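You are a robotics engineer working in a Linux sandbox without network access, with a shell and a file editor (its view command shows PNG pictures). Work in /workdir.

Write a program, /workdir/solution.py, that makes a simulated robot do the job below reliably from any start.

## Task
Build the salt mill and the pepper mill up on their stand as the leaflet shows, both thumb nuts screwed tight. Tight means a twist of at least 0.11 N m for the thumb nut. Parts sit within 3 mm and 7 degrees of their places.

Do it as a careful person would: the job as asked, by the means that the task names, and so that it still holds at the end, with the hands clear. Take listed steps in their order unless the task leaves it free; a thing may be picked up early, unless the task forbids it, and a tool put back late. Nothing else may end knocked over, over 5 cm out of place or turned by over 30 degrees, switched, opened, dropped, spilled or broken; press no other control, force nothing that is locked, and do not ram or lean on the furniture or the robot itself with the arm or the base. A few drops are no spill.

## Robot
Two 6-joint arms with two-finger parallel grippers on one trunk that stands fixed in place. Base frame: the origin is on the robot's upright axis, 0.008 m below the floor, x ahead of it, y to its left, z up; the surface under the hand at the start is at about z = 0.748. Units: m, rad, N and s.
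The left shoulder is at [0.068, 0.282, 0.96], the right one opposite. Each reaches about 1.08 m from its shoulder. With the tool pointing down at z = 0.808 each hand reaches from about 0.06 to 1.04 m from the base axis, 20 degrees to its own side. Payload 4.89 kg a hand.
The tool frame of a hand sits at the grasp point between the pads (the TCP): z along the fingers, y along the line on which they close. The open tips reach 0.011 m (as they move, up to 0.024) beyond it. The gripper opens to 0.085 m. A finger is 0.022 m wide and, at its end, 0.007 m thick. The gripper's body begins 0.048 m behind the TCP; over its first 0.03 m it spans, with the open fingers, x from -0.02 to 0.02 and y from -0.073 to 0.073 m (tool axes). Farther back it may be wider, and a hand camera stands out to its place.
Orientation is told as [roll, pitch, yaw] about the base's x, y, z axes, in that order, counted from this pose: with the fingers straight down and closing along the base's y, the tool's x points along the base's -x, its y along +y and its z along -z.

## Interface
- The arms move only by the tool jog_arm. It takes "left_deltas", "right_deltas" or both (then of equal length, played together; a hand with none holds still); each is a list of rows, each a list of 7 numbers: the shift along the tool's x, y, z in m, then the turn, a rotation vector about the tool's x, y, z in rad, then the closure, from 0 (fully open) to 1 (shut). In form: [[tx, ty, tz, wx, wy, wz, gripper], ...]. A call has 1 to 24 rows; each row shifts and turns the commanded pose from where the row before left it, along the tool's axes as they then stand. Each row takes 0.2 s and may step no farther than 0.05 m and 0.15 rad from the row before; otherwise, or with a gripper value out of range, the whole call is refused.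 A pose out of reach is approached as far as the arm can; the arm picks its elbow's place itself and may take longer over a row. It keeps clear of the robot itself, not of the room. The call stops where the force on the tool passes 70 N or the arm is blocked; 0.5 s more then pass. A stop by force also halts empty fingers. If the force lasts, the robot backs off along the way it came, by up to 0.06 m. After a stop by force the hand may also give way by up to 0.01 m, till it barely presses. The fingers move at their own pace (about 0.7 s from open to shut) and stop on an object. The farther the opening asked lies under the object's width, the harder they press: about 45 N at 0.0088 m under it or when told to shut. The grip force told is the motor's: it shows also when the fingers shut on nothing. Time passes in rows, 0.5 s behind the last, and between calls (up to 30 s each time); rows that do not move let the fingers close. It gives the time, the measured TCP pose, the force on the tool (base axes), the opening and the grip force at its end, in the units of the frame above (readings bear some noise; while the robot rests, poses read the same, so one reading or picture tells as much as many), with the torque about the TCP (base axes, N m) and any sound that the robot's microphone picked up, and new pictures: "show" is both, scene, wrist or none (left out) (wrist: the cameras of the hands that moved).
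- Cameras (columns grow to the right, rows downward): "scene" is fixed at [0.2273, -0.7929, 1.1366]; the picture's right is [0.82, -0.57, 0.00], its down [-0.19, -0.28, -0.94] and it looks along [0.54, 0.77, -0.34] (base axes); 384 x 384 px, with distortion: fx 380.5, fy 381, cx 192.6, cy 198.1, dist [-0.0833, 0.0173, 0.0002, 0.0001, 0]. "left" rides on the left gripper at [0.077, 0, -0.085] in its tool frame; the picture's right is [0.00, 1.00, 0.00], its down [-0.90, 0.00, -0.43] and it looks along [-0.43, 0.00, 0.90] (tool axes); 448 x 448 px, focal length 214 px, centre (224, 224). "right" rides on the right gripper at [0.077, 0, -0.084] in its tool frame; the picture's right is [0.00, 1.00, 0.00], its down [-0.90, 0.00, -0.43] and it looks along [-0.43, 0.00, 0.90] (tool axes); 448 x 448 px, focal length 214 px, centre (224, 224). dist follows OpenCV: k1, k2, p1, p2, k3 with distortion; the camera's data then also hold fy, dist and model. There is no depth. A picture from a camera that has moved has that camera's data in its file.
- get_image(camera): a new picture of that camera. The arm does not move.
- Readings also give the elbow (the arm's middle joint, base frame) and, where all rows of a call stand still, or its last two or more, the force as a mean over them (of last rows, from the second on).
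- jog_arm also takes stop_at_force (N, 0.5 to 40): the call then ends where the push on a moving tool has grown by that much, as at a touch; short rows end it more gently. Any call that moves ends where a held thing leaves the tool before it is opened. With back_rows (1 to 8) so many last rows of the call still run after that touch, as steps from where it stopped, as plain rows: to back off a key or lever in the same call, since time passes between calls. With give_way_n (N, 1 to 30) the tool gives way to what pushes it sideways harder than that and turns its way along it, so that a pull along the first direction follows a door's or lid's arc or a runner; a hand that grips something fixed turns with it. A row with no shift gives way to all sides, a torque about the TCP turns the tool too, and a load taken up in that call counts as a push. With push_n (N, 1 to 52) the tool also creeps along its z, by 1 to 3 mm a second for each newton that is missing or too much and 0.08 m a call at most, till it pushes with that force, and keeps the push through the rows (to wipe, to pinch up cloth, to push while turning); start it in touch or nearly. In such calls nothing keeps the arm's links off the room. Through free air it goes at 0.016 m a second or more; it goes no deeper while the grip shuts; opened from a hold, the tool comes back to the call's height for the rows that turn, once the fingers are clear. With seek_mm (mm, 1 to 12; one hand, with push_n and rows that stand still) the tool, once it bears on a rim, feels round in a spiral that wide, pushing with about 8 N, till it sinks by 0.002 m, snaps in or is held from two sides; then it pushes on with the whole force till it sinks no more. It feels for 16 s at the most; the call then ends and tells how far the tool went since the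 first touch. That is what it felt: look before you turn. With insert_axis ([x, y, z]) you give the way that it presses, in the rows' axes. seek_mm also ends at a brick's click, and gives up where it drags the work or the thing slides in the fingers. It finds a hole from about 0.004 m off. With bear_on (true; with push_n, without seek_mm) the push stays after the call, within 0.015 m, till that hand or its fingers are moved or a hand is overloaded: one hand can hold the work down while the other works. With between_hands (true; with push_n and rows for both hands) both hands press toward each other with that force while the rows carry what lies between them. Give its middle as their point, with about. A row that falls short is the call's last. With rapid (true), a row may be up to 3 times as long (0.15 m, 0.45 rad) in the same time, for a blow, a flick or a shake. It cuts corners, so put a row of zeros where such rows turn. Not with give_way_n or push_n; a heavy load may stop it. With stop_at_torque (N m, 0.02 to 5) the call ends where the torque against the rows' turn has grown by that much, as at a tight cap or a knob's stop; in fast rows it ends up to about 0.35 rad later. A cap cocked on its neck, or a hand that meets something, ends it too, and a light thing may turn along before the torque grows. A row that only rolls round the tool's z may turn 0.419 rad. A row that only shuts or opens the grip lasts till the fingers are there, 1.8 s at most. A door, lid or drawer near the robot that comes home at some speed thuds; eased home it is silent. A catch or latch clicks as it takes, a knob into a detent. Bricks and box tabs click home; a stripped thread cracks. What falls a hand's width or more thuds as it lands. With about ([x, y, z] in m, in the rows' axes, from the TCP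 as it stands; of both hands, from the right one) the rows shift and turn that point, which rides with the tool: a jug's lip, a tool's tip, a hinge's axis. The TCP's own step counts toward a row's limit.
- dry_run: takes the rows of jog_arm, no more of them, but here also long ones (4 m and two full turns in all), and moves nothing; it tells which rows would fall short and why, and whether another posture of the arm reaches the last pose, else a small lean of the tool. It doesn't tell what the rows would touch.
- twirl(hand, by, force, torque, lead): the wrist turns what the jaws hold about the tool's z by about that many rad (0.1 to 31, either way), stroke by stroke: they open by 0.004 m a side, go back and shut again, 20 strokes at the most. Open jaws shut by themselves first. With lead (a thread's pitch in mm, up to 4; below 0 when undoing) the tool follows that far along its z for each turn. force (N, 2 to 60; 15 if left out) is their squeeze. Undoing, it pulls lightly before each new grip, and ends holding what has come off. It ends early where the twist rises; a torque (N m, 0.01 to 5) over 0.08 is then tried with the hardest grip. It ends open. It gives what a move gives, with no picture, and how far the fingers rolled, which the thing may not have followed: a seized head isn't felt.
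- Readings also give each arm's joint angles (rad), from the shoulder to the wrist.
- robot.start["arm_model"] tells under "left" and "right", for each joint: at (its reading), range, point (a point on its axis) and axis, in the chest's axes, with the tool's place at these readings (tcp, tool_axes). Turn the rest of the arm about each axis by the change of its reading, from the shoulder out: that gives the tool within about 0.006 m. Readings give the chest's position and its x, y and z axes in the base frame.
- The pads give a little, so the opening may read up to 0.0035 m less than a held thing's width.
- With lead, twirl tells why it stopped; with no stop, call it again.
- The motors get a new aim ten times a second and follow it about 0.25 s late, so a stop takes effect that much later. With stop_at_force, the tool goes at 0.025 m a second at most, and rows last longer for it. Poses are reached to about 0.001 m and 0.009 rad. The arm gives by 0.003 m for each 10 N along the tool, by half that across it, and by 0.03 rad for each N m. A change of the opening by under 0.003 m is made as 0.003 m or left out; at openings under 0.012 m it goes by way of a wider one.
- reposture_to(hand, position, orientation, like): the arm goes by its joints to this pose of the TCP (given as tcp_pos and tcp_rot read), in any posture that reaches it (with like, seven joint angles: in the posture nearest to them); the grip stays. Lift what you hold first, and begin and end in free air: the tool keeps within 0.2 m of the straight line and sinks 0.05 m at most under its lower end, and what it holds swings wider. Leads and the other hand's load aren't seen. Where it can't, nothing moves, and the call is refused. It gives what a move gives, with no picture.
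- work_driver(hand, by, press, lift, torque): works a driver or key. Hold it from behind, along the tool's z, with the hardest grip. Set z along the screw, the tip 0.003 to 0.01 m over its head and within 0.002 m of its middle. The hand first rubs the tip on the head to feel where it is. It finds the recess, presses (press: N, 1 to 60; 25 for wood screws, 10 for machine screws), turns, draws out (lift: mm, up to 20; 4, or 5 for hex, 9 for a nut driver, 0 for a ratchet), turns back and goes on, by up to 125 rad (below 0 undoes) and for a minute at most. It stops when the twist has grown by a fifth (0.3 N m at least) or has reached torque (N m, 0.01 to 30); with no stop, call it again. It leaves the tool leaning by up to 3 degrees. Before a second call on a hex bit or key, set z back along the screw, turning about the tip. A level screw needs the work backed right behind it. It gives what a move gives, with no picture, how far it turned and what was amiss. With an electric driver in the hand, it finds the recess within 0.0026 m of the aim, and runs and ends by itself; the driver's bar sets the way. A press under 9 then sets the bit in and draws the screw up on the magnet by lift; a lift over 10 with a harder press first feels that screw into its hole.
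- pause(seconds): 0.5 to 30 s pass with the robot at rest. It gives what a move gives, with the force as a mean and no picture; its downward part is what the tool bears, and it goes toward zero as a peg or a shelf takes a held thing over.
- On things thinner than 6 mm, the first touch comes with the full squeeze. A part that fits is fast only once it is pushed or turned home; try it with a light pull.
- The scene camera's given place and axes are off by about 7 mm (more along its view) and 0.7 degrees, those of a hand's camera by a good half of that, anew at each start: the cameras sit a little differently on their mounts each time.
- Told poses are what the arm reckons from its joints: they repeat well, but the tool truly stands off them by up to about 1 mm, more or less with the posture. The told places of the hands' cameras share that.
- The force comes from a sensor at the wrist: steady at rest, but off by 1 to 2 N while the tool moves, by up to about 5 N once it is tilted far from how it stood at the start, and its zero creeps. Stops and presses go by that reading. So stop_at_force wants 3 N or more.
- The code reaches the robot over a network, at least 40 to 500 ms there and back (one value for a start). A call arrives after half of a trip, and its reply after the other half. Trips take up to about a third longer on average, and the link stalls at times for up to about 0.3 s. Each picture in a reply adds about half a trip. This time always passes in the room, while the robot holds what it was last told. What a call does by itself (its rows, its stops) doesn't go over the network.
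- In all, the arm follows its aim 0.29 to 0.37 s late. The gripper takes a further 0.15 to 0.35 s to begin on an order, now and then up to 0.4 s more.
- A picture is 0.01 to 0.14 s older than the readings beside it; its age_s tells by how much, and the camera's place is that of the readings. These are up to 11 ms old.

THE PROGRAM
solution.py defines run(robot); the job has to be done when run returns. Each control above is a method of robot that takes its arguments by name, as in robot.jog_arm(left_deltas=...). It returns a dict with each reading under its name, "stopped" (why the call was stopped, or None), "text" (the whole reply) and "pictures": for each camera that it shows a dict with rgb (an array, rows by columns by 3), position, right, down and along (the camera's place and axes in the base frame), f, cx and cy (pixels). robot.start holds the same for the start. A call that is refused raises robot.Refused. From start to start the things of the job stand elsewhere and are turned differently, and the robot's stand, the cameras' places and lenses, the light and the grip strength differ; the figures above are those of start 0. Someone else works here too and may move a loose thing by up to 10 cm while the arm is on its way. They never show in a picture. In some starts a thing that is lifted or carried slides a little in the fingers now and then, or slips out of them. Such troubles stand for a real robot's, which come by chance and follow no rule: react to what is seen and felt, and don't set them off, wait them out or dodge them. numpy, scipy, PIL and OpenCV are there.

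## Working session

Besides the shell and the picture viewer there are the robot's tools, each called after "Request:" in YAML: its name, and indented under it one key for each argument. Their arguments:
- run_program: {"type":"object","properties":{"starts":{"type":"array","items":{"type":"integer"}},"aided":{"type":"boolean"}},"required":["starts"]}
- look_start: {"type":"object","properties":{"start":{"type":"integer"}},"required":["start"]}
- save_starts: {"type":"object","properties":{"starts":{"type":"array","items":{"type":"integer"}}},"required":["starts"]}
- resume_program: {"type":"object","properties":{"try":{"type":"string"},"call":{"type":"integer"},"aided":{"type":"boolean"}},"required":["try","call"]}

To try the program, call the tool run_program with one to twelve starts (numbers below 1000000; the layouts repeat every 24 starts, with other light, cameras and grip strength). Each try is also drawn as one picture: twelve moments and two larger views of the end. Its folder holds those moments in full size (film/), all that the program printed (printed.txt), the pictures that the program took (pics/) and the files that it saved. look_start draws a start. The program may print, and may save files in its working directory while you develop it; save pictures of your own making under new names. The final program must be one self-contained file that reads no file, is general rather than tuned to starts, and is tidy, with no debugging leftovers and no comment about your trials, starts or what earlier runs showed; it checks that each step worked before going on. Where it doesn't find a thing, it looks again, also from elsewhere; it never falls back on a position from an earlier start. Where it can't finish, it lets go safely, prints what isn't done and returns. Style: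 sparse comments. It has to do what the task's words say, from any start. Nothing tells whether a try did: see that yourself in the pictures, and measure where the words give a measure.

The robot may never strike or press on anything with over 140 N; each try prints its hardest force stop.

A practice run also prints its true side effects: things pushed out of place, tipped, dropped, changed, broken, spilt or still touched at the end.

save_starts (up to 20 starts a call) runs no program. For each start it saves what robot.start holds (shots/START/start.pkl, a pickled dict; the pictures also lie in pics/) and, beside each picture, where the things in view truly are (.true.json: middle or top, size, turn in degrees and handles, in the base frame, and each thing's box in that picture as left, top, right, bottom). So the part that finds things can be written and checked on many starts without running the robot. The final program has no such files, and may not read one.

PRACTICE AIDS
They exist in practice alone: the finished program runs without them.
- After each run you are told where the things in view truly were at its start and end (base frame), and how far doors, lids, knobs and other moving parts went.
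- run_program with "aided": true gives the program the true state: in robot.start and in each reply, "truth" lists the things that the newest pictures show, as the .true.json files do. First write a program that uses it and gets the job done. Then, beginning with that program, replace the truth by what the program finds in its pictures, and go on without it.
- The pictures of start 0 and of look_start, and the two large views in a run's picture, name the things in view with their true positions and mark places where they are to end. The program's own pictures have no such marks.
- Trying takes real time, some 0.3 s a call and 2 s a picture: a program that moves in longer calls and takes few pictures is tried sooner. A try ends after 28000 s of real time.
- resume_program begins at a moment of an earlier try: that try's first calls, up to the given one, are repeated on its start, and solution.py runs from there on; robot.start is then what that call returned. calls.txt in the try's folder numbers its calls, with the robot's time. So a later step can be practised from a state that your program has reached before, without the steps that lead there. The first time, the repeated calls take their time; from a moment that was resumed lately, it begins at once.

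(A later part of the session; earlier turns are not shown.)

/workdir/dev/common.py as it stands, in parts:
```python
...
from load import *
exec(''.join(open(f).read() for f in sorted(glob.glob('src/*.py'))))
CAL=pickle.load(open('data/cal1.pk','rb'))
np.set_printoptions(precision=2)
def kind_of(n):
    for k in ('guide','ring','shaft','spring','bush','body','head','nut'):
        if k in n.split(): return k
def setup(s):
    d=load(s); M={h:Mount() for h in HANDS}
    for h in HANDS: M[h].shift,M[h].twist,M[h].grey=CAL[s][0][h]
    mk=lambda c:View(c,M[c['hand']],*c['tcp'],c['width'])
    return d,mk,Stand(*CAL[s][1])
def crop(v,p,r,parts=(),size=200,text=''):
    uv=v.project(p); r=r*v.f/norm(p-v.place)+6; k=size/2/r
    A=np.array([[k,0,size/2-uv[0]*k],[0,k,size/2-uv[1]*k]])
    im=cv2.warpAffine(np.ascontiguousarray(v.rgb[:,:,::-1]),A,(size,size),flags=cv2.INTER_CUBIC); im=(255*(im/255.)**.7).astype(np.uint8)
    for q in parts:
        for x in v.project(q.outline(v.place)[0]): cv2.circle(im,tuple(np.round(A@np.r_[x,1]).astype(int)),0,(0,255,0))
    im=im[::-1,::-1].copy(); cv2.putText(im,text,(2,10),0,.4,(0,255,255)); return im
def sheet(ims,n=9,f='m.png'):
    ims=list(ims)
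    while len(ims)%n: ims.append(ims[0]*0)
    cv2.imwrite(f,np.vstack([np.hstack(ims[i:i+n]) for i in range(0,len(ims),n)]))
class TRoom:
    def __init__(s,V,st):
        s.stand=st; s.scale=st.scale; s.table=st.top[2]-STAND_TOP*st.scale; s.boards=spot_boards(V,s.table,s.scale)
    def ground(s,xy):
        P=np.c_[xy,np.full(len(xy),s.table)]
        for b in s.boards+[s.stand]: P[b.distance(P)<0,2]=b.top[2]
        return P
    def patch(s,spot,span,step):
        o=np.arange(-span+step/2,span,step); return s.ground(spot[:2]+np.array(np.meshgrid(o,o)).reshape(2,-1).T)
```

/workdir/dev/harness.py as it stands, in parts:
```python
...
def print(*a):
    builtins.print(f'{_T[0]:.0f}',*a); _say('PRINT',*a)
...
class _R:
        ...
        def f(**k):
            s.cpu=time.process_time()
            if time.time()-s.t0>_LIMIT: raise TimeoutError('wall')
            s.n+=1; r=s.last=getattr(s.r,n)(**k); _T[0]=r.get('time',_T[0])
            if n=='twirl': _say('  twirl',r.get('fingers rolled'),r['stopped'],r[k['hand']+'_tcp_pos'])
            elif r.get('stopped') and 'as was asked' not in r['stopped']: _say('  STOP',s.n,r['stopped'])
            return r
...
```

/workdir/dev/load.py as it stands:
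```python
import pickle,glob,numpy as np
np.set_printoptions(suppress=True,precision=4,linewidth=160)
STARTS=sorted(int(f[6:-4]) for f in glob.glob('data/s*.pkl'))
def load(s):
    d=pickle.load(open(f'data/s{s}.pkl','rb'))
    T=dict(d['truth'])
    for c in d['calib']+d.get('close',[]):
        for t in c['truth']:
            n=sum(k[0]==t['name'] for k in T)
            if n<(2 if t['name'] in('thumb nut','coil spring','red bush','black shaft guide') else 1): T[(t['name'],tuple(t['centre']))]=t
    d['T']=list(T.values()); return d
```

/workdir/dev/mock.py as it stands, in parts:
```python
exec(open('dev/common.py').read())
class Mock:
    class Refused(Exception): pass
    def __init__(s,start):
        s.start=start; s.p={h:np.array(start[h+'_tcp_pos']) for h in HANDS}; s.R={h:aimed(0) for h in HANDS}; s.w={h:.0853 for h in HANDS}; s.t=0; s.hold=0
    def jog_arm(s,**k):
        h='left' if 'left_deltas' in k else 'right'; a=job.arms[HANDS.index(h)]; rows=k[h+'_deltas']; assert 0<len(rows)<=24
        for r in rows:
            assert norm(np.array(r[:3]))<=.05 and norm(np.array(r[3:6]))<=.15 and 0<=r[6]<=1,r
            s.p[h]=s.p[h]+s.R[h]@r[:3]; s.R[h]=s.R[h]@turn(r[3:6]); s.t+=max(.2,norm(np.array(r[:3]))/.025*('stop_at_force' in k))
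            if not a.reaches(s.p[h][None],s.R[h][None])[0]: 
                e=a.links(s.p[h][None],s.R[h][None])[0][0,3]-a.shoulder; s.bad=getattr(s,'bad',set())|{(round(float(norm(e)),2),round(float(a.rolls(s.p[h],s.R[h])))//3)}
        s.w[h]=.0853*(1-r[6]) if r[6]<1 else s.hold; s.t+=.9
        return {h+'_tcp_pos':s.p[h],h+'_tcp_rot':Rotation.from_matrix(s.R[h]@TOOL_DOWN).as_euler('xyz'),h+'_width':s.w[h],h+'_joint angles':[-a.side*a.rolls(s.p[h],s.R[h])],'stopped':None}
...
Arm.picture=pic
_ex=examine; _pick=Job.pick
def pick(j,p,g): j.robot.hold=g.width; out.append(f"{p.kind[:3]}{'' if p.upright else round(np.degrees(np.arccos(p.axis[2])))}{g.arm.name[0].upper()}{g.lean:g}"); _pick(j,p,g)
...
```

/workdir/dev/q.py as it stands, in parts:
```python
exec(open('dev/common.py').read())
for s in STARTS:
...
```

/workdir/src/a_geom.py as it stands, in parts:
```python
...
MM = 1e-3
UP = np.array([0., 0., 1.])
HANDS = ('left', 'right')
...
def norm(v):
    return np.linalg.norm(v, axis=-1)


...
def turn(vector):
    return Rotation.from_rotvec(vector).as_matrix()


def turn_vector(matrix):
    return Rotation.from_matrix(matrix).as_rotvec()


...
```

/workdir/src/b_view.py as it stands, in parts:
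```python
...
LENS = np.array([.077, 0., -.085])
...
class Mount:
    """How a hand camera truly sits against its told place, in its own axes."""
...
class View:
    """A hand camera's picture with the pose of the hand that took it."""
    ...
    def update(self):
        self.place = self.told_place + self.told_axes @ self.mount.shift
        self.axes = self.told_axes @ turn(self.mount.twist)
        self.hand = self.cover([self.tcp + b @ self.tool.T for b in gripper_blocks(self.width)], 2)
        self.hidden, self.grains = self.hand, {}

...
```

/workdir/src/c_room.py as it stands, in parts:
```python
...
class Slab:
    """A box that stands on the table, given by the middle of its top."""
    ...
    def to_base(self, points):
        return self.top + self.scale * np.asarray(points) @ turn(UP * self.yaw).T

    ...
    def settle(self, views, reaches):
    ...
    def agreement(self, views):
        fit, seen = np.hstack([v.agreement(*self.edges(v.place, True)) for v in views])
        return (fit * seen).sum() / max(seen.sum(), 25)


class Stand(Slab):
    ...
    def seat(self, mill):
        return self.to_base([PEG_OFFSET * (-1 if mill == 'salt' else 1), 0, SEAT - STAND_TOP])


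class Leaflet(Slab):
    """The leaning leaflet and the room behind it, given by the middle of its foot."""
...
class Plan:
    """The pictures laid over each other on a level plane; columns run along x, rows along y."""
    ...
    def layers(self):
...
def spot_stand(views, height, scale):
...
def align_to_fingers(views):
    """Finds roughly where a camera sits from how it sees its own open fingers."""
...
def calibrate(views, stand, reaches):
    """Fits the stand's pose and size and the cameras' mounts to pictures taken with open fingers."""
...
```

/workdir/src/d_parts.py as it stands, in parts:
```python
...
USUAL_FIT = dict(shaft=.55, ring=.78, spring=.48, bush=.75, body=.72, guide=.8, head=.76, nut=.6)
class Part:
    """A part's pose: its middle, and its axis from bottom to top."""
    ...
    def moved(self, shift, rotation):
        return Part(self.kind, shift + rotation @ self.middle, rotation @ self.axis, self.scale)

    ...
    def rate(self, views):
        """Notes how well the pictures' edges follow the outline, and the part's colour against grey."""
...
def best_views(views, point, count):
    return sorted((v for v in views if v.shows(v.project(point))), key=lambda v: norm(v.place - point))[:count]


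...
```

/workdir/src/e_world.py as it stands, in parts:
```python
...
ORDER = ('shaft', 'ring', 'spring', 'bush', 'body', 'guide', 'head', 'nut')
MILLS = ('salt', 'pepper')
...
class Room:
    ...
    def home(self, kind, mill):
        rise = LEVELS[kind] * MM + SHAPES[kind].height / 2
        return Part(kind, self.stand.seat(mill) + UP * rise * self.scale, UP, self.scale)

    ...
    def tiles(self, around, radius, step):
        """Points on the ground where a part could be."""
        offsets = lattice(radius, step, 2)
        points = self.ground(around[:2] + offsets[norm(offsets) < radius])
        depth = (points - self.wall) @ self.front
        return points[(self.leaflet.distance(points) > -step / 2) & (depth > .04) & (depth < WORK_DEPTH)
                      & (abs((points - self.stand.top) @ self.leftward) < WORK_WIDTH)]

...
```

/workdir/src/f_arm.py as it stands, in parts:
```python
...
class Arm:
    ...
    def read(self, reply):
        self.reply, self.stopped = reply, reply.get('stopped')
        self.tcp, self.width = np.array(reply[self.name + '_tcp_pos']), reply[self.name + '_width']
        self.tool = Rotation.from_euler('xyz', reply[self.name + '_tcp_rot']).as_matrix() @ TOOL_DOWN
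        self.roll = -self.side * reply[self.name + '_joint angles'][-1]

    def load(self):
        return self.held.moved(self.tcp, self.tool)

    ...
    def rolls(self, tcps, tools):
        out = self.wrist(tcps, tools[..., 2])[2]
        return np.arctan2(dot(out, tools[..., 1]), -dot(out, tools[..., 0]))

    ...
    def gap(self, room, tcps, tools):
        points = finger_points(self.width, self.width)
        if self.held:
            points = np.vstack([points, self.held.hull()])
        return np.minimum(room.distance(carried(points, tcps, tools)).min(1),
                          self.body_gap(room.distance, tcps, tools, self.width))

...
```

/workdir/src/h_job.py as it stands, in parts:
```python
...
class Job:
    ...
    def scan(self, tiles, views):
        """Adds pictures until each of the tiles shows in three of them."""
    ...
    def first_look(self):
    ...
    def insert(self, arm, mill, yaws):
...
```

```bash
cd /workdir && sed -n '1,/did not go on/p' runs/016_start5/log.txt | cut -c1-140; echo; sed -n '/FIT body salt/,/FIT body pepper/p' runs/016_start0/log.txt | cut -c1-120 | awk '/touch/{n++; if(n%13>3) next} {print}'; grep -B6 'close on the ring' runs/016_start1/log.txt | cut -c1-130
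```

```text
100   cand ring 24 [((676, 202), 0.84), ((586, -250), 0.83), ((734, -57), 0.27), ((722, -79), 0.26), ((743, 13), 0.24)]
100   cand body 24 [((587, -342), 1.04), ((637, 140), 0.93), ((774, -432), 0.24), ((588, 152), 0.23), ((789, 274), 0.21)]
100   cand head 24 [((774, -432), 1.0), ((560, 271), 0.82), ((676, 202), 0.37), ((586, -250), 0.36), ((762, 340), 0.22)]
100   cand guide 24 [((842, 256), 0.85), ((722, -159), 0.71), ((586, -250), 0.36), ((678, 203), 0.33), ((636, -50), 0.24)]
100   cand bush 24 [((460, -326), 0.99), ((475, -48), 0.96), ((587, -250), 0.24), ((560, -8), 0.16), ((568, 34), 0.14)]
100   cand shaft 24 [((758, 197), 0.85), ((713, -268), 0.71), ((758, -3), 0.29), ((709, 102), -0.01), ((627, 106), -0.08)]
100   cand nut 24 [((568, 33), 1.06), ((779, 348), 1.05), ((586, -250), 0.81), ((756, 197), 0.8), ((712, -268), 0.79)]
100   cand spring 24 [((654, 17), 0.96), ((558, -11), 0.89), ((685, -432), 0.77), ((754, 197), 0.67), ((710, -265), 0.55)]
130   examine 2 ring[677.  202.6 766.9] tilt0 r0.87 b0.29 | grey  err[-0.  -0.4 -0.1] tilt0
138   examine 2 head[561.  272.4 769.7] tilt23 r0.86 b-0.23 | dark  err[ 0.   0.4 -1.3] tilt23
145   examine 3 head[560.9 272.4 769.6] tilt22 r0.80 b-0.20 | dark  err[-0.1  0.4 -1.4] tilt23
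148   examine 4 head[560.7 272.1 769.8] tilt22 r0.79 b-0.20 | dark  err[-0.3  0.1 -1.2] tilt23
158   examine 2 ring[ 586.  -249.8  766.9] tilt0 r0.89 b1.00 | white err[ 0.   0.2 -0.1] tilt0
172   examine 2 guide[842.  256.1 752.9] tilt0 r0.79 b-0.54 | black err[-0.   0.1 -0.1] tilt0
179   examine 2 shaft[761.8 212.1 824.5] tilt0 r-0.02 b0.51 | white err[-21.2 -61.9  59.5] tilt95
187   examine 2 guide[ 722.  -160.   758.9] tilt41 r0.88 b-0.16 | black err[-0.  -1.  -1.1] tilt38
192   examine 3 guide[ 722.  -159.7  759.3] tilt39 r0.79 b-0.44 | black err[ 0.  -0.7 -0.7] tilt38
196   examine 4 guide[ 722.2 -159.6  759.3] tilt39 r0.79 b-0.26 | black err[ 0.2 -0.6 -0.7] tilt38
205   examine 2 shaft[ 713.7 -268.5  824.5] tilt0 r1.05 b-0.25 | grey  err[-0.3 -0.5 -0.5] tilt0
213   examine 2 shaft[721.1  96.2 754. ] tilt94 r0.21 b0.48 | white err[ -61.9 -177.8  -11. ] tilt95
213 survey [693.1 -20.5 766.2] 258.9 1.01 2 15 [141.8  18.  -20.4] 0.22
213 FIT shaft salt call 96
226   cand shaft 3 [((738, -92), 0.39), ((643, -1), 0.22), ((689, -102), 0.1), ((742, -51), 0.03)]
278   cand shaft 15 [((782, 274), 1.23), ((653, 25), 0.03), ((744, -59), -0.12), ((755, -255), -0.46)]
291   examine 2 shaft[783.2 274.8 765.5] tilt94 r1.27 b0.73 | white err[0.2 0.8 0.5] tilt95
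295   examine 3 shaft[783.2 274.8 765.5] tilt94 r1.25 b0.66 | white err[0.2 0.8 0.5] tilt95
300   examine 4 shaft[783.2 274.7 765.5] tilt94 r1.26 b0.69 | white err[0.2 0.7 0.5] tilt95
300   pick left lean 0.95 tilt 0.69 merit 0.58 held [32.5  0.  44.1]
326   gripped w -0.1
326   put_down
336     touch 3.4 [-239.1   40.7  -17.8]
339 FIT shaft salt call 149
346   examine 2 shaft[463.   69.3 813. ] tilt0 r1.17 b0.74 | white err[-0.   0.3  0. ] tilt0
346   pick left lean 0 tilt 0.0 merit 2.23 held [ 0.   0.  56.4]
359   gripped w -0.1
363   hold shaft[702.2  28.5 843.5] tilt0 r0.00 b0.00 | white err[ 0.2 -0.5 -0.5] tilt0
366     touch 4.1 [0.1 0.2 6.4]
371     touch 4.3 [0.  0.1 6.6]
375     touch 4.6 [ 0.3 -0.1  6.9]
380     touch 4.2 [ 0.1 -0.6  6.5]
385     touch 4.0 [ 0.5 -0.2  6.3]
389     touch 5.3 [-1.   1.5  7.6]
397     touch 5.2 [ 1.9 -1.5  7.5]
403     touch 5.2 [-2.2 -0.6  7.5]
407     touch 5.0 [ 2.1 -0.   7.3]
415     touch 4.9 [-1.   1.9  7.2]
420     touch 4.7 [ 0.6 -1.4  7. ]
427     touch 5.1 [-1.8 -2.4  7.4]
435     touch 5.0 [1.9 0.9 7.3]
438 PRINT salt shaft: the shaft did not go on

465 FIT body salt call 246
472   examine 2 body[869.6 -60.1 792.6] tilt0 r0.89 b0.09 | pale  err[-0.4 -1.1  0.6] tilt0
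472   pick right lean 0 tilt 0.0 merit 1.38 held [ 0.   0.  41.4]
484   gripped w -0.2
488   hold body[750.8 -47.8 958.5] tilt0 r0.00 b0.00 | pale  err[-0.2 -0.8 -0.5] tilt0
498     touch 7.3 [0.8 0.7 3.3]
503     touch 7.2 [-0.6  0.6  3.2]
507     touch 7.1 [ 0.2 -0.6  3.1]
554     touch 7.1 [2.5 1.  3.1]
560 PRINT salt body: the body did not go on
560   put_down
569     touch 2.8 [-208.9   -2.5  -23.2]
572 FIT body salt call 312
578   examine 2 body[541.2 -51.3 792.6] tilt0 r0.97 b0.33 | pale  err[-0.8 -1.3  0.6] tilt0
578   pick right lean 0 tilt 0.0 merit 1.39 held [ 0.   0.  41.4]
590   gripped w 0.2
597   hold body[751.3 -47.5 958.3] tilt0 r0.00 b0.00 | pale  err[-0.7 -0.5  0.3] tilt0
612     touch 7.5 [ 1.5 -0.3  3.5]
615     touch 7.3 [ 1.5 -0.1  3.3]
672     touch 7.5 [0.2 2.1 3.5]
678     touch 7.5 [ 0.1 -1.6  3.5]
684 PRINT salt body: the body did not go on
684   put_down
690     touch 3.1 [-208.8   -3.6  -22.9]
694 FIT body salt call 389
700   examine 2 body[541.9 -51.5 792.6] tilt0 r0.97 b0.19 | pale  err[-0.1 -0.5  0.6] tilt0
700   pick right lean 0 tilt 0.0 merit 1.38 held [-0.  -0.  41.4]
714   gripped w -0.2
721   hold body[750.9 -47.9 959.2] tilt0 r0.00 b0.00 | pale  err[-0.1  0.1  0.2] tilt0
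736     touch 7.4 [1.8 0.4 3.4]
781     touch 7.6 [1.5 1.1 3.6]
785     touch 7.4 [ 2.4 -0.5  3.4]
792     touch 7.3 [-1.9  1.   3.3]
797 PRINT salt body: the body did not go on
797   put_down
806     touch 3.2 [-209.1   -3.2  -22.8]
810 FIT body salt call 462
816   examine 2 body[541.4 -50.7 792.6] tilt0 r0.98 b0.26 | pale  err[-0.6 -0.7  0.6] tilt0
816   pick right lean 0 tilt 0.0 merit 1.38 held [ 0.   0.  52.2]
827   gripped w 0.6
833   hold body[751.1 -47.4 958.6] tilt0 r0.00 b0.00 | pale  err[ 0.1 -0.4 -0.4] tilt1
844   seated [0.5 1.1 0.7] [0.3, 0.2, 0.4]
847 FIT body pepper call 482
266   hold ring[610.7  68.1 914.6] tilt0 r0.00 b0.00 | white err[ 0.7  0.1 -0.4] tilt1
277     touch 4.5 [ 0.9 -0.8  0.5]
277   seated [ 0.9 -0.8  0.5] [0.3, -0.9, 2.2]
281 FIT ring pepper call 149
288   examine 2 ring[679.6 264.6 763.3] tilt0 r0.93 b-0.25 | grey  err[ 0.6  0.6 -0.7] tilt0
288   pick left lean 0.62 tilt 0.62 merit 0.82 held [ 5.9  0.  20.8]
302 PRINT pepper ring: the fingers did not close on the ring
```

```bash
cd /workdir && export OMP_NUM_THREADS=1 && cat > dev/rec.py <<'E'
import sys,time,os,glob,pickle; sys.path.insert(0,'dev')
exec(''.join(open(f).read() for f in sorted(glob.glob('src/*.py'))))
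np.set_printoptions(suppress=True,precision=2,linewidth=170)
_c=open('dev/common.py').read(); exec(_c[_c.index('def kind_of'):_c.index('def setup')]+_c[_c.index('def crop'):_c.index('class TRoom')])
def rec(run,s): return pickle.load(open(f'runs/{run:03d}_start{s}/rec.pkl','rb'))
def starts(run): return sorted(int(f.split('start')[1][:-8]) for f in glob.glob(f'runs/{run:03d}_start*/rec.pkl'))
_M={}
def mkv(d):
    k=id(d['mount'])
    if k not in _M: _M[k]=(Mount(),d['mount']); _M[k][0].__dict__.update(d['mount'])
    v=View(dict(d,rgb=cv2.imdecode(d['png'],1)),_M[k][0],d['tcp'],d['tool'],d['width']); v.truth=d['truth']; v.t=d['t']; return v
def mkp(t):
    p=Part(*t[:4]); p.rating,p.tint,p.yaw=t[4:7]; return p
def mkroom(d):
    r=Room.__new__(Room); r.stand=Stand(*d['stand']); r.scale=r.stand.scale; r.table=d['table']; r.leaflet=Leaflet(*d['leaflet']); r.wall,r.front=d['wall'],d['front']; r.leftward=np.cross(r.front,UP)
    r.boards=[Slab(*b) for b in d['boards']]; r.pins=[Slab(*b) for b in d['pins']]; r.loose=[mkp(p) for p in d['loose']]; r.mills={m:[mkp(p) for p in d['mills'][m]] for m in MILLS}; return r
def truths(views,kind):
    T={}
    for v in views:
        for t in v.truth or []:
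            if kind_of(t['name'])==kind and 'stand' not in t['name']: T[tuple(np.round(np.array(t['centre'])/.004))]=t
    return list(T.values())
def planim(V,z,step=.002):
    P=Plan(V,z,step); tot=0;n=1e-3
    for v,im,seen in P.layers(): tot=tot+im*seen[...,None]; n=n+seen[...,None]
    return P,np.uint8(tot/n)[:,:,::-1].copy()
def drawslab(P,im,b,c=(0,255,0)):
    q=b.to_base([(x*b.half[0],y*b.half[1],0) for x,y in((-1,-1),(1,-1),(1,1),(-1,1))]); cv2.polylines(im,[np.int32(np.round((q-P.origin)[:,:2]/P.step))],1,c)
E
cat > /tmp/a.py <<'E'
exec(open('dev/rec.py').read())
R=rec(16,11); c=R[0]; V=[mkv(v) for v in c[2]]; room=mkroom(c[4])
P,im=planim(V,room.boards[0].top[2]); im2=im.copy()
for b in room.boards: drawslab(P,im2,b); print(b.top,b.yaw,b.agreement(V))
cv2.imwrite('m.png',np.hstack([im[100:650,:400],im2[100:650,:400]]))
for s in starts(16):
    R=rec(16,s)
    if R: c=R[0]; V=[mkv(v) for v in c[2]]; room=mkroom(c[4]); print(s,[(round(b.agreement(V),2),round(np.degrees(b.yaw))) for b in room.boards])
E
python3 /tmp/a.py
```

```text
[0.77 0.18 0.75] 1.364861992243441 0.6107099583558814
[ 0.77 -0.06  0.75] 1.3439292265356073 0.5478785082926004
0 [(np.float64(0.73), 102), (np.float64(0.73), 93)]
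1 [(np.float64(0.74), 88), (np.float64(0.76), 87)]
2 [(np.float64(0.59), 75), (np.float64(0.72), 75)]
5 [(np.float64(0.76), 84), (np.float64(0.71), 85)]
8 [(np.float64(0.8), 96), (np.float64(0.71), 97)]
10 [(np.float64(0.75), 83), (np.float64(0.73), 84)]
11 [(np.float64(0.61), 78), (np.float64(0.55), 77)]
15 [(np.float64(0.79), 94), (np.float64(0.7), 89)]
16 [(np.float64(0.77), 66), (np.float64(0.7), 77)]
19 [(np.float64(0.55), 86), (np.float64(0.4), 82)]
21 [(np.float64(0.8), 91), (np.float64(0.81), 90)]
```

View /workdir/m.png

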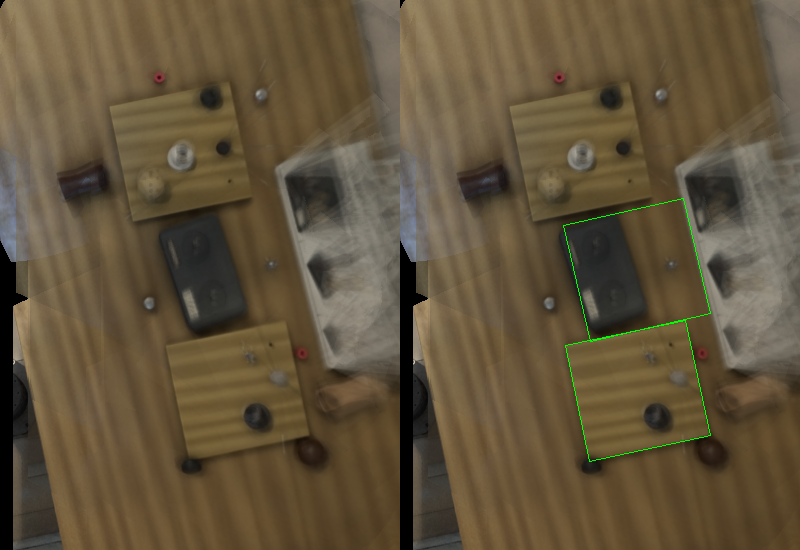

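```bash
cd /workdir && export OMP_NUM_THREADS=1 && cat > /tmp/a.py <<'E'
exec(open('dev/rec.py').read())
o=[]
for s in (19,2):
    R=rec(16,s); c=R[0]; V=[mkv(v) for v in c[2]]; room=mkroom(c[4])
    P,im=planim(V,room.boards[0].top[2]); im2=im.copy()
    for b in room.boards: drawslab(P,im2,b)
    o+=[im[130:580,110:380],im2[130:580,110:380]]
cv2.imwrite('m.png',np.hstack(o))
E
python3 /tmp/a.py
```

```text
(no output)
```

View /workdir/m.png

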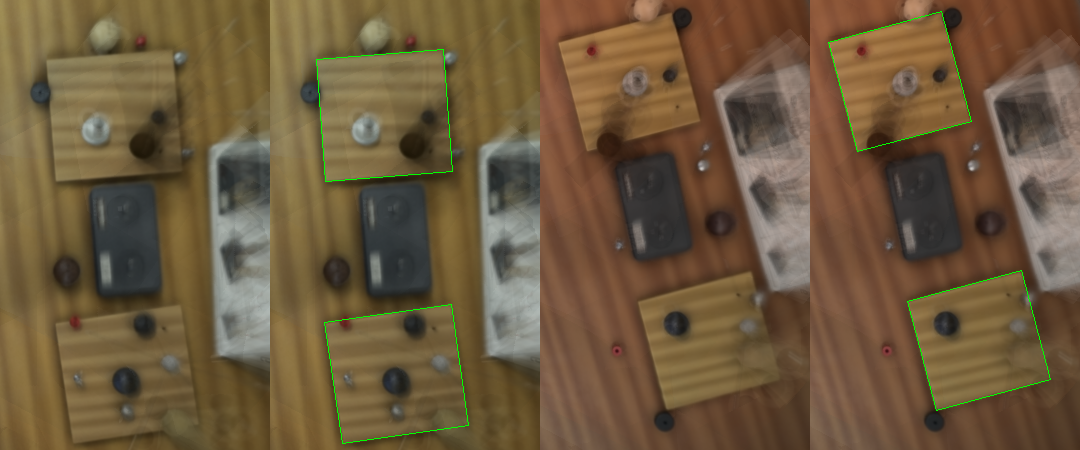

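```bash
cd /workdir && python3 - <<'E'
import re,glob,numpy as np,collections
W=collections.defaultdict(list);S=collections.defaultdict(list)
for f in sorted(glob.glob('runs/01[56]*/log.txt')):
    for l in open(f):
        if ' FIT ' in l: k=l.split()[2]; n=0
        if 'gripped' in l: W[k].append(float(l.split()[-1]))
        if 'touch' in l: n+=1
        if 'seated' in l: S[k].append((float(re.findall(r'\[(.*?)\]',l)[0].split()[2]),n))
        if ' hold ' in l and 'err' in l:
            e=np.array(re.findall(r'err\[(.*?)\]',l)[0].split(),float)
            if abs(e).max()>1.2 or int(l.split('tilt')[-1])>1: print(f[5:16],l.strip())
for k in W: print(k,W[k]); print('   ',S[k])
E
sed -n '/FIT guide salt/,$p' runs/016_start2/log.txt | grep -v -e touch -e hold -e gripped | cut -c1-120; grep twirl runs/016_start0/log.txt
```

```text
015_start22 789   hold nut[837.5 -79.1 916.1] tilt0 r0.00 b0.00 | thumb err[ 1.5 -0.1  6.1] tilt1
016_start0/ 374   hold spring[ 753.9 -153.5  925.4] tilt0 r0.00 b0.00 | coil  err[-0.1 -1.5  0.4] tilt0
016_start0/ 1142   hold nut[751.5 -48.  923.5] tilt0 r0.00 b0.00 | thumb err[-112.5 -351.   166.5] tilt0
016_start11 330   hold shaft[ 686.2 -106.8  845.8] tilt0 r0.00 b0.00 | grey  err[ -0.8  -0.8 -13.2] tilt0
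shaft [0.0, 0.0, -0.2, -0.2, -0.1, -0.1, 0.0, 0.0, -0.4, -0.4, -0.2, -0.2, -0.0, -0.0, -0.3, -0.3, -0.4, 0.0, -0.1, -0.1, -0.1, -0.1, -0.1, -0.1, -0.1, -0.1, -0.1, -0.1, -0.1]
    [(0.2, 1), (0.2, 1), (0.1, 3), (0.1, 1), (0.3, 1), (0.5, 1), (0.2, 1), (0.3, 1), (-0.0, 1), (-4.1, 0), (0.0, 1), (0.1, 1), (-0.2, 1), (0.1, 1), (0.3, 1), (0.1, 1), (0.1, 1), (-0.1, 2), (0.0, 1), (0.3, 1)]
ring [-0.2, -0.9, -0.8, -0.0, -0.8, -0.8, -0.3, 0.0, 0.1, -0.3, -0.3, -0.3, -0.0, -0.3, -0.4, -1.2, -0.3, -1.1]
    [(-0.1, 1), (-0.0, 1), (0.5, 1), (0.4, 1), (0.5, 1), (0.5, 1), (-0.4, 1), (0.1, 1), (1.9, 2), (0.2, 1), (1.4, 1), (0.0, 1), (0.3, 1), (-0.1, 1), (0.4, 1), (0.4, 1), (0.3, 1), (1.8, 1)]
spring [0.8, 1.2, 0.8, -0.0, 0.9, -0.3]
    [(0.3, 3), (0.1, 1), (0.1, 1), (0.6, 1), (0.4, 1), (0.5, 1)]
bush [0.1, -0.3, -0.5, 0.7, -0.5, -0.1]
    [(0.4, 1), (0.1, 1), (0.0, 1), (0.3, 1), (0.5, 1), (0.4, 1)]
body [-0.7, 0.1, -0.2, 0.2, -0.2, 0.6, 0.6, 0.4, 0.0]
    [(0.1, 1), (0.2, 1), (0.7, 1), (-0.1, 1), (0.1, 1), (0.6, 1)]
guide [-0.7, -0.4, -0.6, 0.2, -1.3, -0.9, -0.5]
    [(-0.7, 1), (-0.6, 1), (-0.9, 1), (-0.3, 1), (-0.2, 1), (-0.6, 1)]
head [1.5, 0.8, 1.5, -0.1, 1.5, 0.1, 0.1, 0.8]
    [(0.0, 1), (0.1, 1), (0.1, 1), (0.2, 1), (0.4, 1), (0.3, 1)]
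nut [-0.4, -0.4, -0.0, -0.4, -0.4, 0.0, -0.4, 0.0, -0.0, -0.0, -0.0]
    [(6.2, 1), (5.8, 1), (6.2, 1), (6.6, 1), (7.1, 1), (6.9, 1)]
604 FIT guide salt call 293
617   examine 2 guide[ 803.  -504.3  752.8] tilt11 r0.90 b-0.54 | black err[-0.  -0.3 -0.2] tilt12
624   examine 3 guide[ 802.9 -504.3  753. ] tilt13 r0.89 b-0.51 | black err[-0.1 -0.3  0. ] tilt12
628   examine 4 guide[ 802.9 -504.2  752.9] tilt11 r0.92 b-0.49 | black err[-0.1 -0.2 -0.1] tilt12
628   pick right lean 0.0 tilt 0.19 merit 0.95 held [ 0.   0.  18.7]
650   put_down
664 FIT guide salt call 314
670   examine 2 guide[534.8   2.4 750.4] tilt0 r1.09 b0.00 | black err[-0.2  0.4 -0.6] tilt0
670   pick right lean 0 tilt 0.0 merit 0.79 held [-0.   0.  22.3]
698   seated [-0.4  0.1 -0.2] [0.6, 1.3, 0.9]
701 FIT guide pepper call 336
709   examine 2 guide[768.4 303.2 750.4] tilt0 r0.98 b-0.41 | black err[-0.6  0.2 -0.6] tilt0
709   pick left lean 0.2 tilt 0.2 merit 0.03 held [ 6.2  0.  23.5]
744   seated [ 0.1 -0.4 -0.6] [-0.3, 0.0, 0.2]
748 FIT head salt call 359
762   examine 2 head[ 730.5 -523.5  767. ] tilt17 r1.06 b0.73 | pale  err[-0.5 -0.5  0. ] tilt18
768   examine 3 head[ 730.6 -523.4  767. ] tilt17 r1.06 b0.75 | pale  err[-0.4 -0.4  0. ] tilt18
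773   examine 4 head[ 730.6 -523.4  767. ] tilt17 r1.05 b0.79 | pale  err[-0.4 -0.4  0. ] tilt18
773   pick right lean 0.0 tilt 0.3 merit 1.67 held [0.  0.  6.2]
791   put_down
805 FIT head salt call 380
811   examine 2 head[534.9   2.9 760.2] tilt0 r1.08 b0.88 | pale  err[-0.1 -0.1 -0.8] tilt0
811   pick right lean 0 tilt 0.0 merit 1.82 held [-0.  -0.   7.4]
837   seated [0.3 0.6 0.4] [0.1, 0.4, 1.3]
840 FIT head pepper call 399
851   examine 2 head[879.9 -93.9 760.2] tilt0 r0.99 b-0.27 | dark  err[-0.1 -0.9 -0.8] tilt0
851   pick right lean 0 tilt 0.0 merit 1.82 held [-0.   0.   7.4]
876   seated [0.  0.4 0.3] [-0.2, 0.6, 1.5]
880 FIT nut salt call 418
888   examine 2 nut[ 845.6 -209.7  752.2] tilt0 r1.09 b0.79 | thumb err[-0.4  0.3  0.2] tilt0
898   examine 3 nut[ 845.6 -209.7  752.2] tilt0 r1.10 b0.71 | thumb err[-0.4  0.3  0.2] tilt0
898   pick right lean 0 tilt 0.0 merit 1.24 held [ 0.  -0.  18.7]
918   seated [-0.2  0.3  7.1] [-0.7, 0.2, 1.5]
981   twirl 15.882 None [0.7568, -0.0769, 0.9189]
1045   twirl 15.708 None [0.7548, -0.0765, 0.9175]
1105   twirl 11.659 the twist at the wrist rose to the torque asked for [0.756, -0.0771, 0.9166]
1108 FIT nut pepper call 443
1118   examine 2 nut[947.5  56.2 764. ] tilt0 r0.93 b0.35 | thumb err[-0.5  0.2 -0. ] tilt0
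1123   examine 3 nut[947.5  56.3 764. ] tilt0 r0.96 b0.31 | thumb err[-0.5  0.3 -0. ] tilt0
1123   pick left lean 0.35 tilt 0.35 merit 0.23 held [ 5.   0.  20.4]
1152   put_down
1165 FIT nut pepper call 464
1172   examine 2 nut[534.7   3.  752.2] tilt0 r1.04 b0.80 | thumb err[-0.3 -0.   0.2] tilt0
1176   examine 3 nut[534.8   2.9 752.2] tilt0 r1.05 b0.80 | thumb err[-0.2 -0.1  0.2] tilt0
1176   pick right lean 0 tilt 0.0 merit 0.99 held [-0.  -0.  18.7]
1208   seated [-0.2  0.   6.9] [-0.5, 0.3, 1.3]
1275   twirl 18.675 None [0.7353, -0.1771, 0.9188]
1339   twirl 15.708 None [0.7354, -0.177, 0.9175]
1387   twirl 8.43 the twist at the wrist rose to the torque asked for [0.7346, -0.1773, 0.9174]
1395 PRINT Both mills are built and their nuts are tight.
1395 cpu 69
1208   twirl 15.708 None [0.7507, -0.0486, 0.9282]
1269   twirl 15.708 None [0.7511, -0.0473, 0.9261]
1315   twirl 8.622 the twist at the wrist rose to the torque asked for [0.7514, -0.0476, 0.9248]
1471   twirl 18.675 None [0.7544, -0.1527, 0.9273]
1532   twirl 15.708 None [0.7541, -0.1526, 0.9246]
1568   twirl 5.463 the twist at the wrist rose to the torque asked for [0.7542, -0.151, 0.9236]
```

```bash
cd /workdir && export OMP_NUM_THREADS=1 && cat > /tmp/a.py <<'E'
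exec(open('dev/rec.py').read())
R=rec(15,22); H=[r for r in R if r[0]=='hold']; o=[[],[],[],[]]
for i in (0,3,4,7,8,11,13,14):
    r=H[i]; h=mkp(r[1])
    for k in (0,1):
        v=mkv(r[2][k]); p=h.moved(v.tcp,v.tool).rate([v]); o[k].append(crop(v,p.middle,max(p.height/2,p.radius)+.015,[p],140,f'{p.rating:.2f}'))
R=rec(16,2)
for k,tag in ((2,'before'),(3,'after')):
    for kind in ORDER:
        r=[r for r in R if r[0]==tag and r[1][0]==kind][-1]; v=mkv(r[2][-1]); p=mkp(r[1]).rate([v]); o[k].append(crop(v,p.middle,max(p.height/2,p.radius)+.015,[p],140,f'{p.rating:.2f}'))
sheet(sum(o,[]),8)
E
python3 /tmp/a.py
```

```text
(no output)
```

View /workdir/m.png

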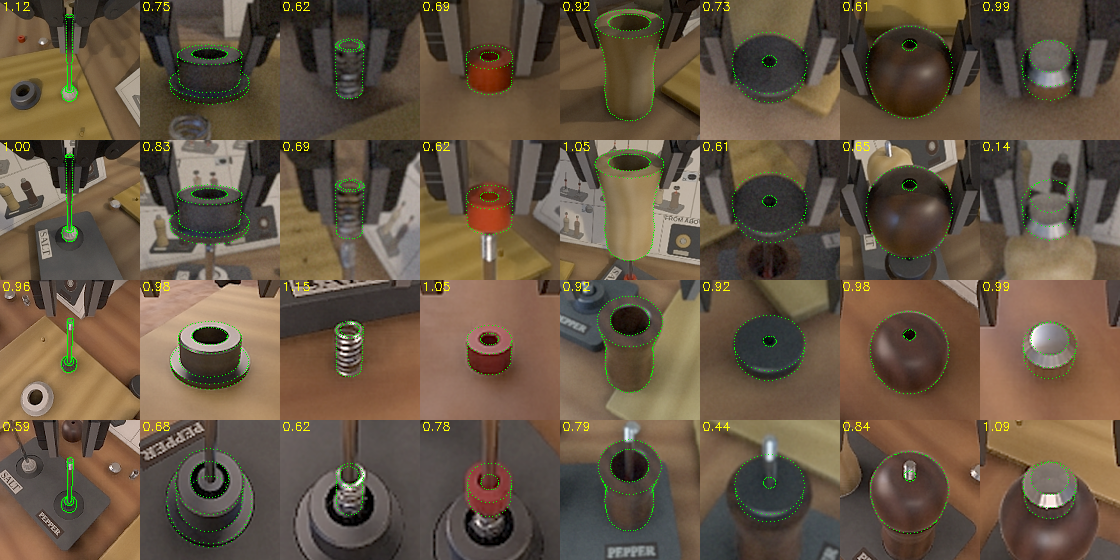

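```bash
cd /workdir && export OMP_NUM_THREADS=1 && cat > /tmp/a.py <<'E'
exec(open('dev/rec.py').read())
import collections
out=collections.defaultdict(list)
def prof(p,V,hs): return np.array([Part(p.kind,p.middle+UP*h,p.axis,p.scale).rate(V).fit/USUAL_FIT[p.kind] for h in hs])
for run in (15,16):
  for s in starts(run):
    if s==5: continue
    for r in rec(run,s):
        if r[0] in('hold','after','before'):
            v=mkv(r[2][-1]); p=mkp(r[1])
            if r[0]=='hold': p=p.moved(v.tcp,v.tool); hs=np.arange(-20,2.1,.5)*MM
            else: hs=np.arange(-2,20,.5)*MM
            if r[0]=='before':
                if p.kind!='spring' or p.upright: out[r[0],p.kind].append(f'{p.rate([v]).rating:.2f}')
                continue
            f=prof(p,[v],hs); near=abs(hs)<2.1*MM
            out[r[0],p.kind].append(f'{f[near].max():.2f}/{f[abs(hs)>3*MM].max():.2f}'+(f'({hs[f.argmax()]*1e3:.1f})' if abs(hs[f.argmax()])>1.1*MM else ''))
            if r[0]=='after' and p.kind!='nut':
                room=mkroom(r[4]); m=min(MILLS,key=lambda m:norm(room.stand.seat(m)-p.middle)); q=room.home(ORDER[ORDER.index(p.kind)+1],m)
                out['neg',q.kind].append(f'{max(Part(q.kind,q.middle+UP*h,UP,q.scale).rate([v]).rating for h in hs[near]):.2f}')
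for k in sorted(out): print(k,' '.join(out[k]).replace('0.','.'))
E
python3 /tmp/a.py
```

```text
('after', 'body') .89/.61 .76/.62 1.08/.92 .81/.59(-1.5)
('after', 'bush') .72/.46 .82/.66 .78/.48 .83/.66
('after', 'guide') .92/.75 .65/.61(-2.0) .95/.69 .51/.46(-2.0)
('after', 'head') .86/.79(2.0) .90/.62 .87/.49 .90/.77(2.0)
('after', 'nut') 1.03/.36 1.02/.35 .93/.36 1.09/.37
('after', 'ring') .82/.62 .68/.49 .88/.77(1.5) .70/.63(1.5) .82/.62 .73/.36 .87/.68 .62/.50 .87/.59 .52/.31 .90/.75(1.5) .79/.64 .92/.77 .63/.43 .84/.65 .52/.35(-1.5)
('after', 'shaft') 1.09/.97 .79/.66 1.01/.98(1.5) .83/.74 .77/.79(6.0) .75/.58 .93/.87 .68/.68(3.0) .89/.88(2.0) .84/.72 .92/.80 .58/.49 .84/.76 .91/.75 .89/.81 .66/.51(-2.0) .94/.88 .79/.64
('after', 'spring') .40/.08 .88/.76(2.0) .58/.26 .67/.46
('before', 'body') .85 1.14 .86 1.08 .96 .85 .92
('before', 'bush') 1.06 1.07 1.14 1.05
('before', 'guide') 1.06 .95 .96 1.11 .92
('before', 'head') .98 1.09 1.01 1.09 1.04 .98
('before', 'nut') 1.16 1.10 1.09 1.21 1.10 .91 .99
('before', 'ring') .97 .94 .90 .97 .90 .90 .98 .91 .93 .91 .94 .88 .90 .90 .69 .98 1.01
('before', 'shaft') .88 .96 .94 1.13 .72 .96 .79 1.05 .70 1.00 .96 .64 .86 .90 .86 .83 .91 1.11
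('before', 'spring') 1.14 1.22 1.25 1.15
('hold', 'body') 1.05/.50 1.02/.62 .86/.49 1.02/.55 .85/.42 .94/.60 1.03/.64 1.08/.64 .98/.52
('hold', 'bush') .87/.35 .80/.25 1.18/.32 .96/.22 .89/.26 .99/.30
('hold', 'guide') .86/.30 .69/.47(-1.5) .89/.17 .78/.17 1.01/.23 .83/.25
('hold', 'head') .98/.34 .85/.18 .91/.27 1.07/.19 1.06/.21 1.03/.19
('hold', 'nut') .24/.62(-8.5) 1.05/.18 1.28/.41 1.19/.27 1.21/.39 1.04/.38 1.15/.37
('hold', 'ring') .83/.35 .83/.38 .71/.23 .85/.33 .80/.22 .92/.38 .80/.19 1.07/.35 .68/.23 .83/.31 .81/.21 1.04/.41 .94/.36 1.06/.41 .79/.27 .88/.38 .83/.33 .99/.39
('hold', 'shaft') 1.07/.62(1.5) .59/.50 1.19/.75(1.5) .86/.78 1.07/.81(2.0) .83/.51(1.5) .95/.65 .78/.53(1.5) 1.09/.90 .76/.59 1.00/.71(2.0) .71/.64(-1.5) .99/.88 .39/.40(-6.5) 1.08/.86 .78/.74(-1.5) .95/.79 .68/.57 1.16/.97(1.5) .80/.59
('hold', 'spring') .77/.52 .59/.27(-1.5) 1.19/.46 1.08/.42 .91/.49 .90/.58
('neg', 'body') -.10 -.14 .05 -.17
('neg', 'bush') -.64 -.41 -.64 -.46
('neg', 'guide') -.56 -.92 -.81 -1.03
('neg', 'head') .18 .28 .24 .26
('neg', 'nut') .10 .25 -.01 -.25
('neg', 'ring') .35 .31 .42 .35 .37 .27 .35 .29 .38 .27 .41 .25 .40 .28 .49 .25 .39 .31
('neg', 'spring') .13 -.01 .20 -.04 .18 -.17 .05 .13 .16 -.08 .17 -.17 .11 .11 .06 -.17
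```

```bash
cd /workdir && export OMP_NUM_THREADS=1 && ls runs/016_start3/pics | tail -4; cat runs/016_start3/pics/$(ls runs/016_start3/pics | grep json | grep -v true | tail -1) | tr -d ' \n' | cut -c1-500; cat >> dev/rec.py <<'E'
def picviews(run,s):
    import json; M={h:Mount() for h in HANDS}; V=[]
    for f in sorted(glob.glob(f'runs/{run:03d}_start{s}/pics/*t.png')):
        d=json.load(open(f[:-3]+'json')); h='left' if 'left' in f else 'right'
        if '/000_' in f: continue
        ax=np.array([d[k] for k in('right','down','along')]).T; tool=turn(turn_vector(ax@np.array([[0,1,0],[-.902,0,-.431],[-.431,0,.902]])))
        V.append(View(dict(d,rgb=cv2.imread(f)[:,:,::-1].copy()),M[h],np.array(d['position'])-tool@LENS,tool,.0853)); V[-1].hand_name=h
    return V
E
cat > /tmp/a.py <<'E'
exec(open('dev/rec.py').read())
V=picviews(16,3); W=V[:14]
align_to_fingers(W[:7]); align_to_fingers(W[7:]); st=spot_stand(W,.765,1.05); calibrate(W,st,(12,10,8,6,4,3)); r=Room(W,st)
print(st.top,r.leaflet.top,r.leaflet.yaw,r.wall,r.front)
for v in V[14:]: print(v.hand_name,v.tcp,v.tool[:,2],v.tool[:,0])
V=picviews(16,16)
for v in V[54:58]: print(v.hand_name,v.tcp,v.tool[:,2],v.tool[:,0])
E
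python3 /tmp/a.py; head -145 runs/016_start16/calls.txt | grep -c get_im
```

```text
049_right.json
049_right.png
051_right.json
051_right.png
{"position":[0.4395,0.3515,1.0048],"right":[0.5823,-0.813,0.002],"down":[-0.6358,-0.454,0.6242],"along":[-0.5066,-0.3648,-0.7812],"f":213.5,"cx":224.0,"cy":224.0,"age_s":0.051}
[ 0.76 -0.02  0.76] [0.94 0.02 0.74] -1.3457929768457748 [1.14 0.06 0.74] [-0.97 -0.22  0.  ]
right [0.37 0.27 0.95] [ 0.23  0.   -0.97] [-0.97 -0.06 -0.23]
right [0.37 0.25 0.94] [-0.22  0.12 -0.97] [ 0.84 -0.49 -0.25]
right [0.36 0.3  0.94] [-0.18 -0.13 -0.97] [ 0.79  0.57 -0.23]
left [0.46 0.22 0.95] [ 0.24 -0.   -0.97] [-0.97 -0.   -0.24]
left [0.44 0.11 0.95] [ 0. -0. -1.] [-0.5  -0.87  0.  ]
left [ 0.37 -0.04  0.95] [ 0.18  0.18 -0.97] [-0.69 -0.68 -0.25]
left [0.99 0.23 0.93] [ 0.24 -0.42 -0.88] [-0.44  0.76 -0.48]
67
```

```bash
cd /workdir && export OMP_NUM_THREADS=1 && cat > /tmp/a.py <<'E'
exec(open('dev/rec.py').read())
_m=open('dev/mock.py').read(); exec(_m[_m.index('class Mock'):_m.index('_ex=examine')])
V=picviews(16,3); W=V[:14]
align_to_fingers(W[:7]); align_to_fingers(W[7:]); st=spot_stand(W,.765,1.05); calibrate(W,st,(12,10,8,6,4,3)); r=Room(W,st)
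job=Job(Mock(pickle.load(open('data/room3.pk','rb'))[1])); job.room=r; job.first_look()
tr=Arm.travel
def t(a,room,tcp,tool):
    print(a.name,a.tcp,round(a.roll,2),'->',tcp,tool[:,2],round(a.rolls(tcp,tool),2),a.gap(room,tcp[None],tool[None]),(tcp-st.top)@r.leftward); tr(a,room,tcp,tool)
Arm.travel=t
T=r.tiles(st.top,.53,.04); job.scan(T[abs((T-st.top)@r.front)<.3],W)
E
python3 /tmp/a.py 2>&1 | tail -22 | cut -c1-200
```

```text
left [0.33 0.38 1.05] 0.37 -> [0.39 0.35 0.94] [ 0.24 -0.06 -0.97] 0.54 [0.04] 0.43937089590863626
left [0.39 0.35 0.94] 0.54 -> [0.9  0.41 0.94] [ 0.  0. -1.] 2.24 [0.05] 0.38511901282969657
left [0.9  0.41 0.94] 2.24 -> [0.91 0.31 0.94] [ 0.17  0.17 -0.97] 2.35 [0.04] 0.2890055345091986
left [0.91 0.31 0.94] 2.35 -> [0.91 0.25 0.92] [ 0.24  0.42 -0.88] -1.16 [0.02] 0.23266520857701053
left [0.91 0.25 0.92] -1.16 -> [0.91 0.05 0.94] [ 0.12 -0.21 -0.97] -2.33 [0.07] 0.03597559675303742
left [0.91 0.05 0.94] -2.33 -> [0.33 0.38 1.05] [ 0.  0. -1.] 0.37 [0.03] 0.4853571836212279
right [ 0.33 -0.38  1.05] -0.37 -> [ 0.97 -0.25  0.92] [ 0.12  0.46 -0.88] -1.38 [0.07] -0.2746465711303378
right [ 0.97 -0.25  0.92] -1.38 -> [ 0.96 -0.27  0.94] [ 0.21 -0.12 -0.97] -2.58 [0.09] -0.28675137107082244
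right [ 0.96 -0.27  0.94] -2.58 -> [ 0.98 -0.43  0.92] [ 0.24  0.42 -0.88] -1.3 [0.17] -0.45227194426285355
right [ 0.98 -0.43  0.92] -1.3 -> [ 0.93 -0.36  0.92] [ 0.24 -0.42 -0.88] 1.03 [0.12] -0.36890633657709876
right [ 0.93 -0.36  0.92] 1.03 -> [ 0.73 -0.53  0.94] [-0.25  0.   -0.97] 2.82 [0.19] -0.4919841583872044
```

```bash
cd /workdir && export OMP_NUM_THREADS=1 && cat > /tmp/b.py <<'E'
exec(open('dev/rec.py').read())
import copy
for run,s in ((15,22),(16,0),(16,2),(16,8),(16,15),(16,19)):
    o=[]
    for r in rec(run,s):
        if r[0]=='hold':
            v=mkv(r[2][-1]); st=mkroom(r[4]).stand; c=copy.deepcopy(st); c.settle([v],(4,3,2)); o.append(f'{r[1][0][:2]}{st.agreement([v]):.2f}/{norm(c.seat(r[3])-st.seat(r[3]))*1e3:.1f}')
    print(s,' '.join(o).replace('0.','.'))
E
python3 /tmp/b.py; cat > /tmp/a.py <<'E'
exec(open('dev/common.py').read())
o=[]
for s in (3,10,15,0,19):
    d,mk,st=setup(s)
    for t in d['T']:
        if 'nut' in t['name'] and (t['tilt']>5 or s in(0,19)):
            p=np.array(t['centre']); V=best_views([mk(c) for c in d['close']],p,4); print(s,t['tilt'],[round(norm(v.place-p),2) for v in V])
            o+=[crop(v,p,.014,[],130,f"{s} {t['tilt']}") for v in V]
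sheet(o,8)
E
python3 /tmp/a.py
```

```text
22 sh.82/.4 sh.54/.4 ri.53/.8 ri.63/.5 sp.56/.5 sp.62/.3 bu.53/.7 bu.67/.6 bo.67/.5 bo.45/.5 gu.64/.3 gu.36/.7 he.30/.8 he.57/.6 nu.34/.3 nu.48/.5 nu.59/.8
0 sh.86/.3 sh.76/.4 ri.79/.2 ri.79/.3 sp.74/.6 sp.75/.1 bu.73/.5 bu.77/.3 bo.66/.4 bo.73/.3 bo.45/1.6 bo.73/.3 bo.63/.4 gu.39/.5 gu.67/.4 he.67/.3 he.29/.8 nu.25/1.3 nu.65/.3
2 sh.81/.2 sh.75/.2 ri.79/.2 ri.69/.0 sp.80/.4 sp.74/.1 bu.74/.3 bu.71/.2 bo.51/.4 bo.61/.4 gu.46/.2 gu.68/.2 he.14/.7 he.58/.3 nu.44/1.0 nu.58/.3
8 sh.79/.4 sh.63/.9 ri.73/.2 ri.73/.3
15 sh.86/.1 sh.84/.3 ri.78/.3 ri.81/.2
19 sh.83/.6 sh.57/.9 ri.76/.3 ri.66/1.0
3 88 [np.float64(0.16), np.float64(0.16), np.float64(0.17), np.float64(0.18)]
10 131 [np.float64(0.12), np.float64(0.13), np.float64(0.14), np.float64(0.15)]
15 180 [np.float64(0.16), np.float64(0.16), np.float64(0.22), np.float64(0.24)]
0 0 [np.float64(0.13), np.float64(0.15), np.float64(0.25), np.float64(0.29)]
19 0 [np.float64(0.21), np.float64(0.21), np.float64(0.24), np.float64(0.25)]
19 0 [np.float64(0.13), np.float64(0.15), np.float64(0.2), np.float64(0.22)]
```

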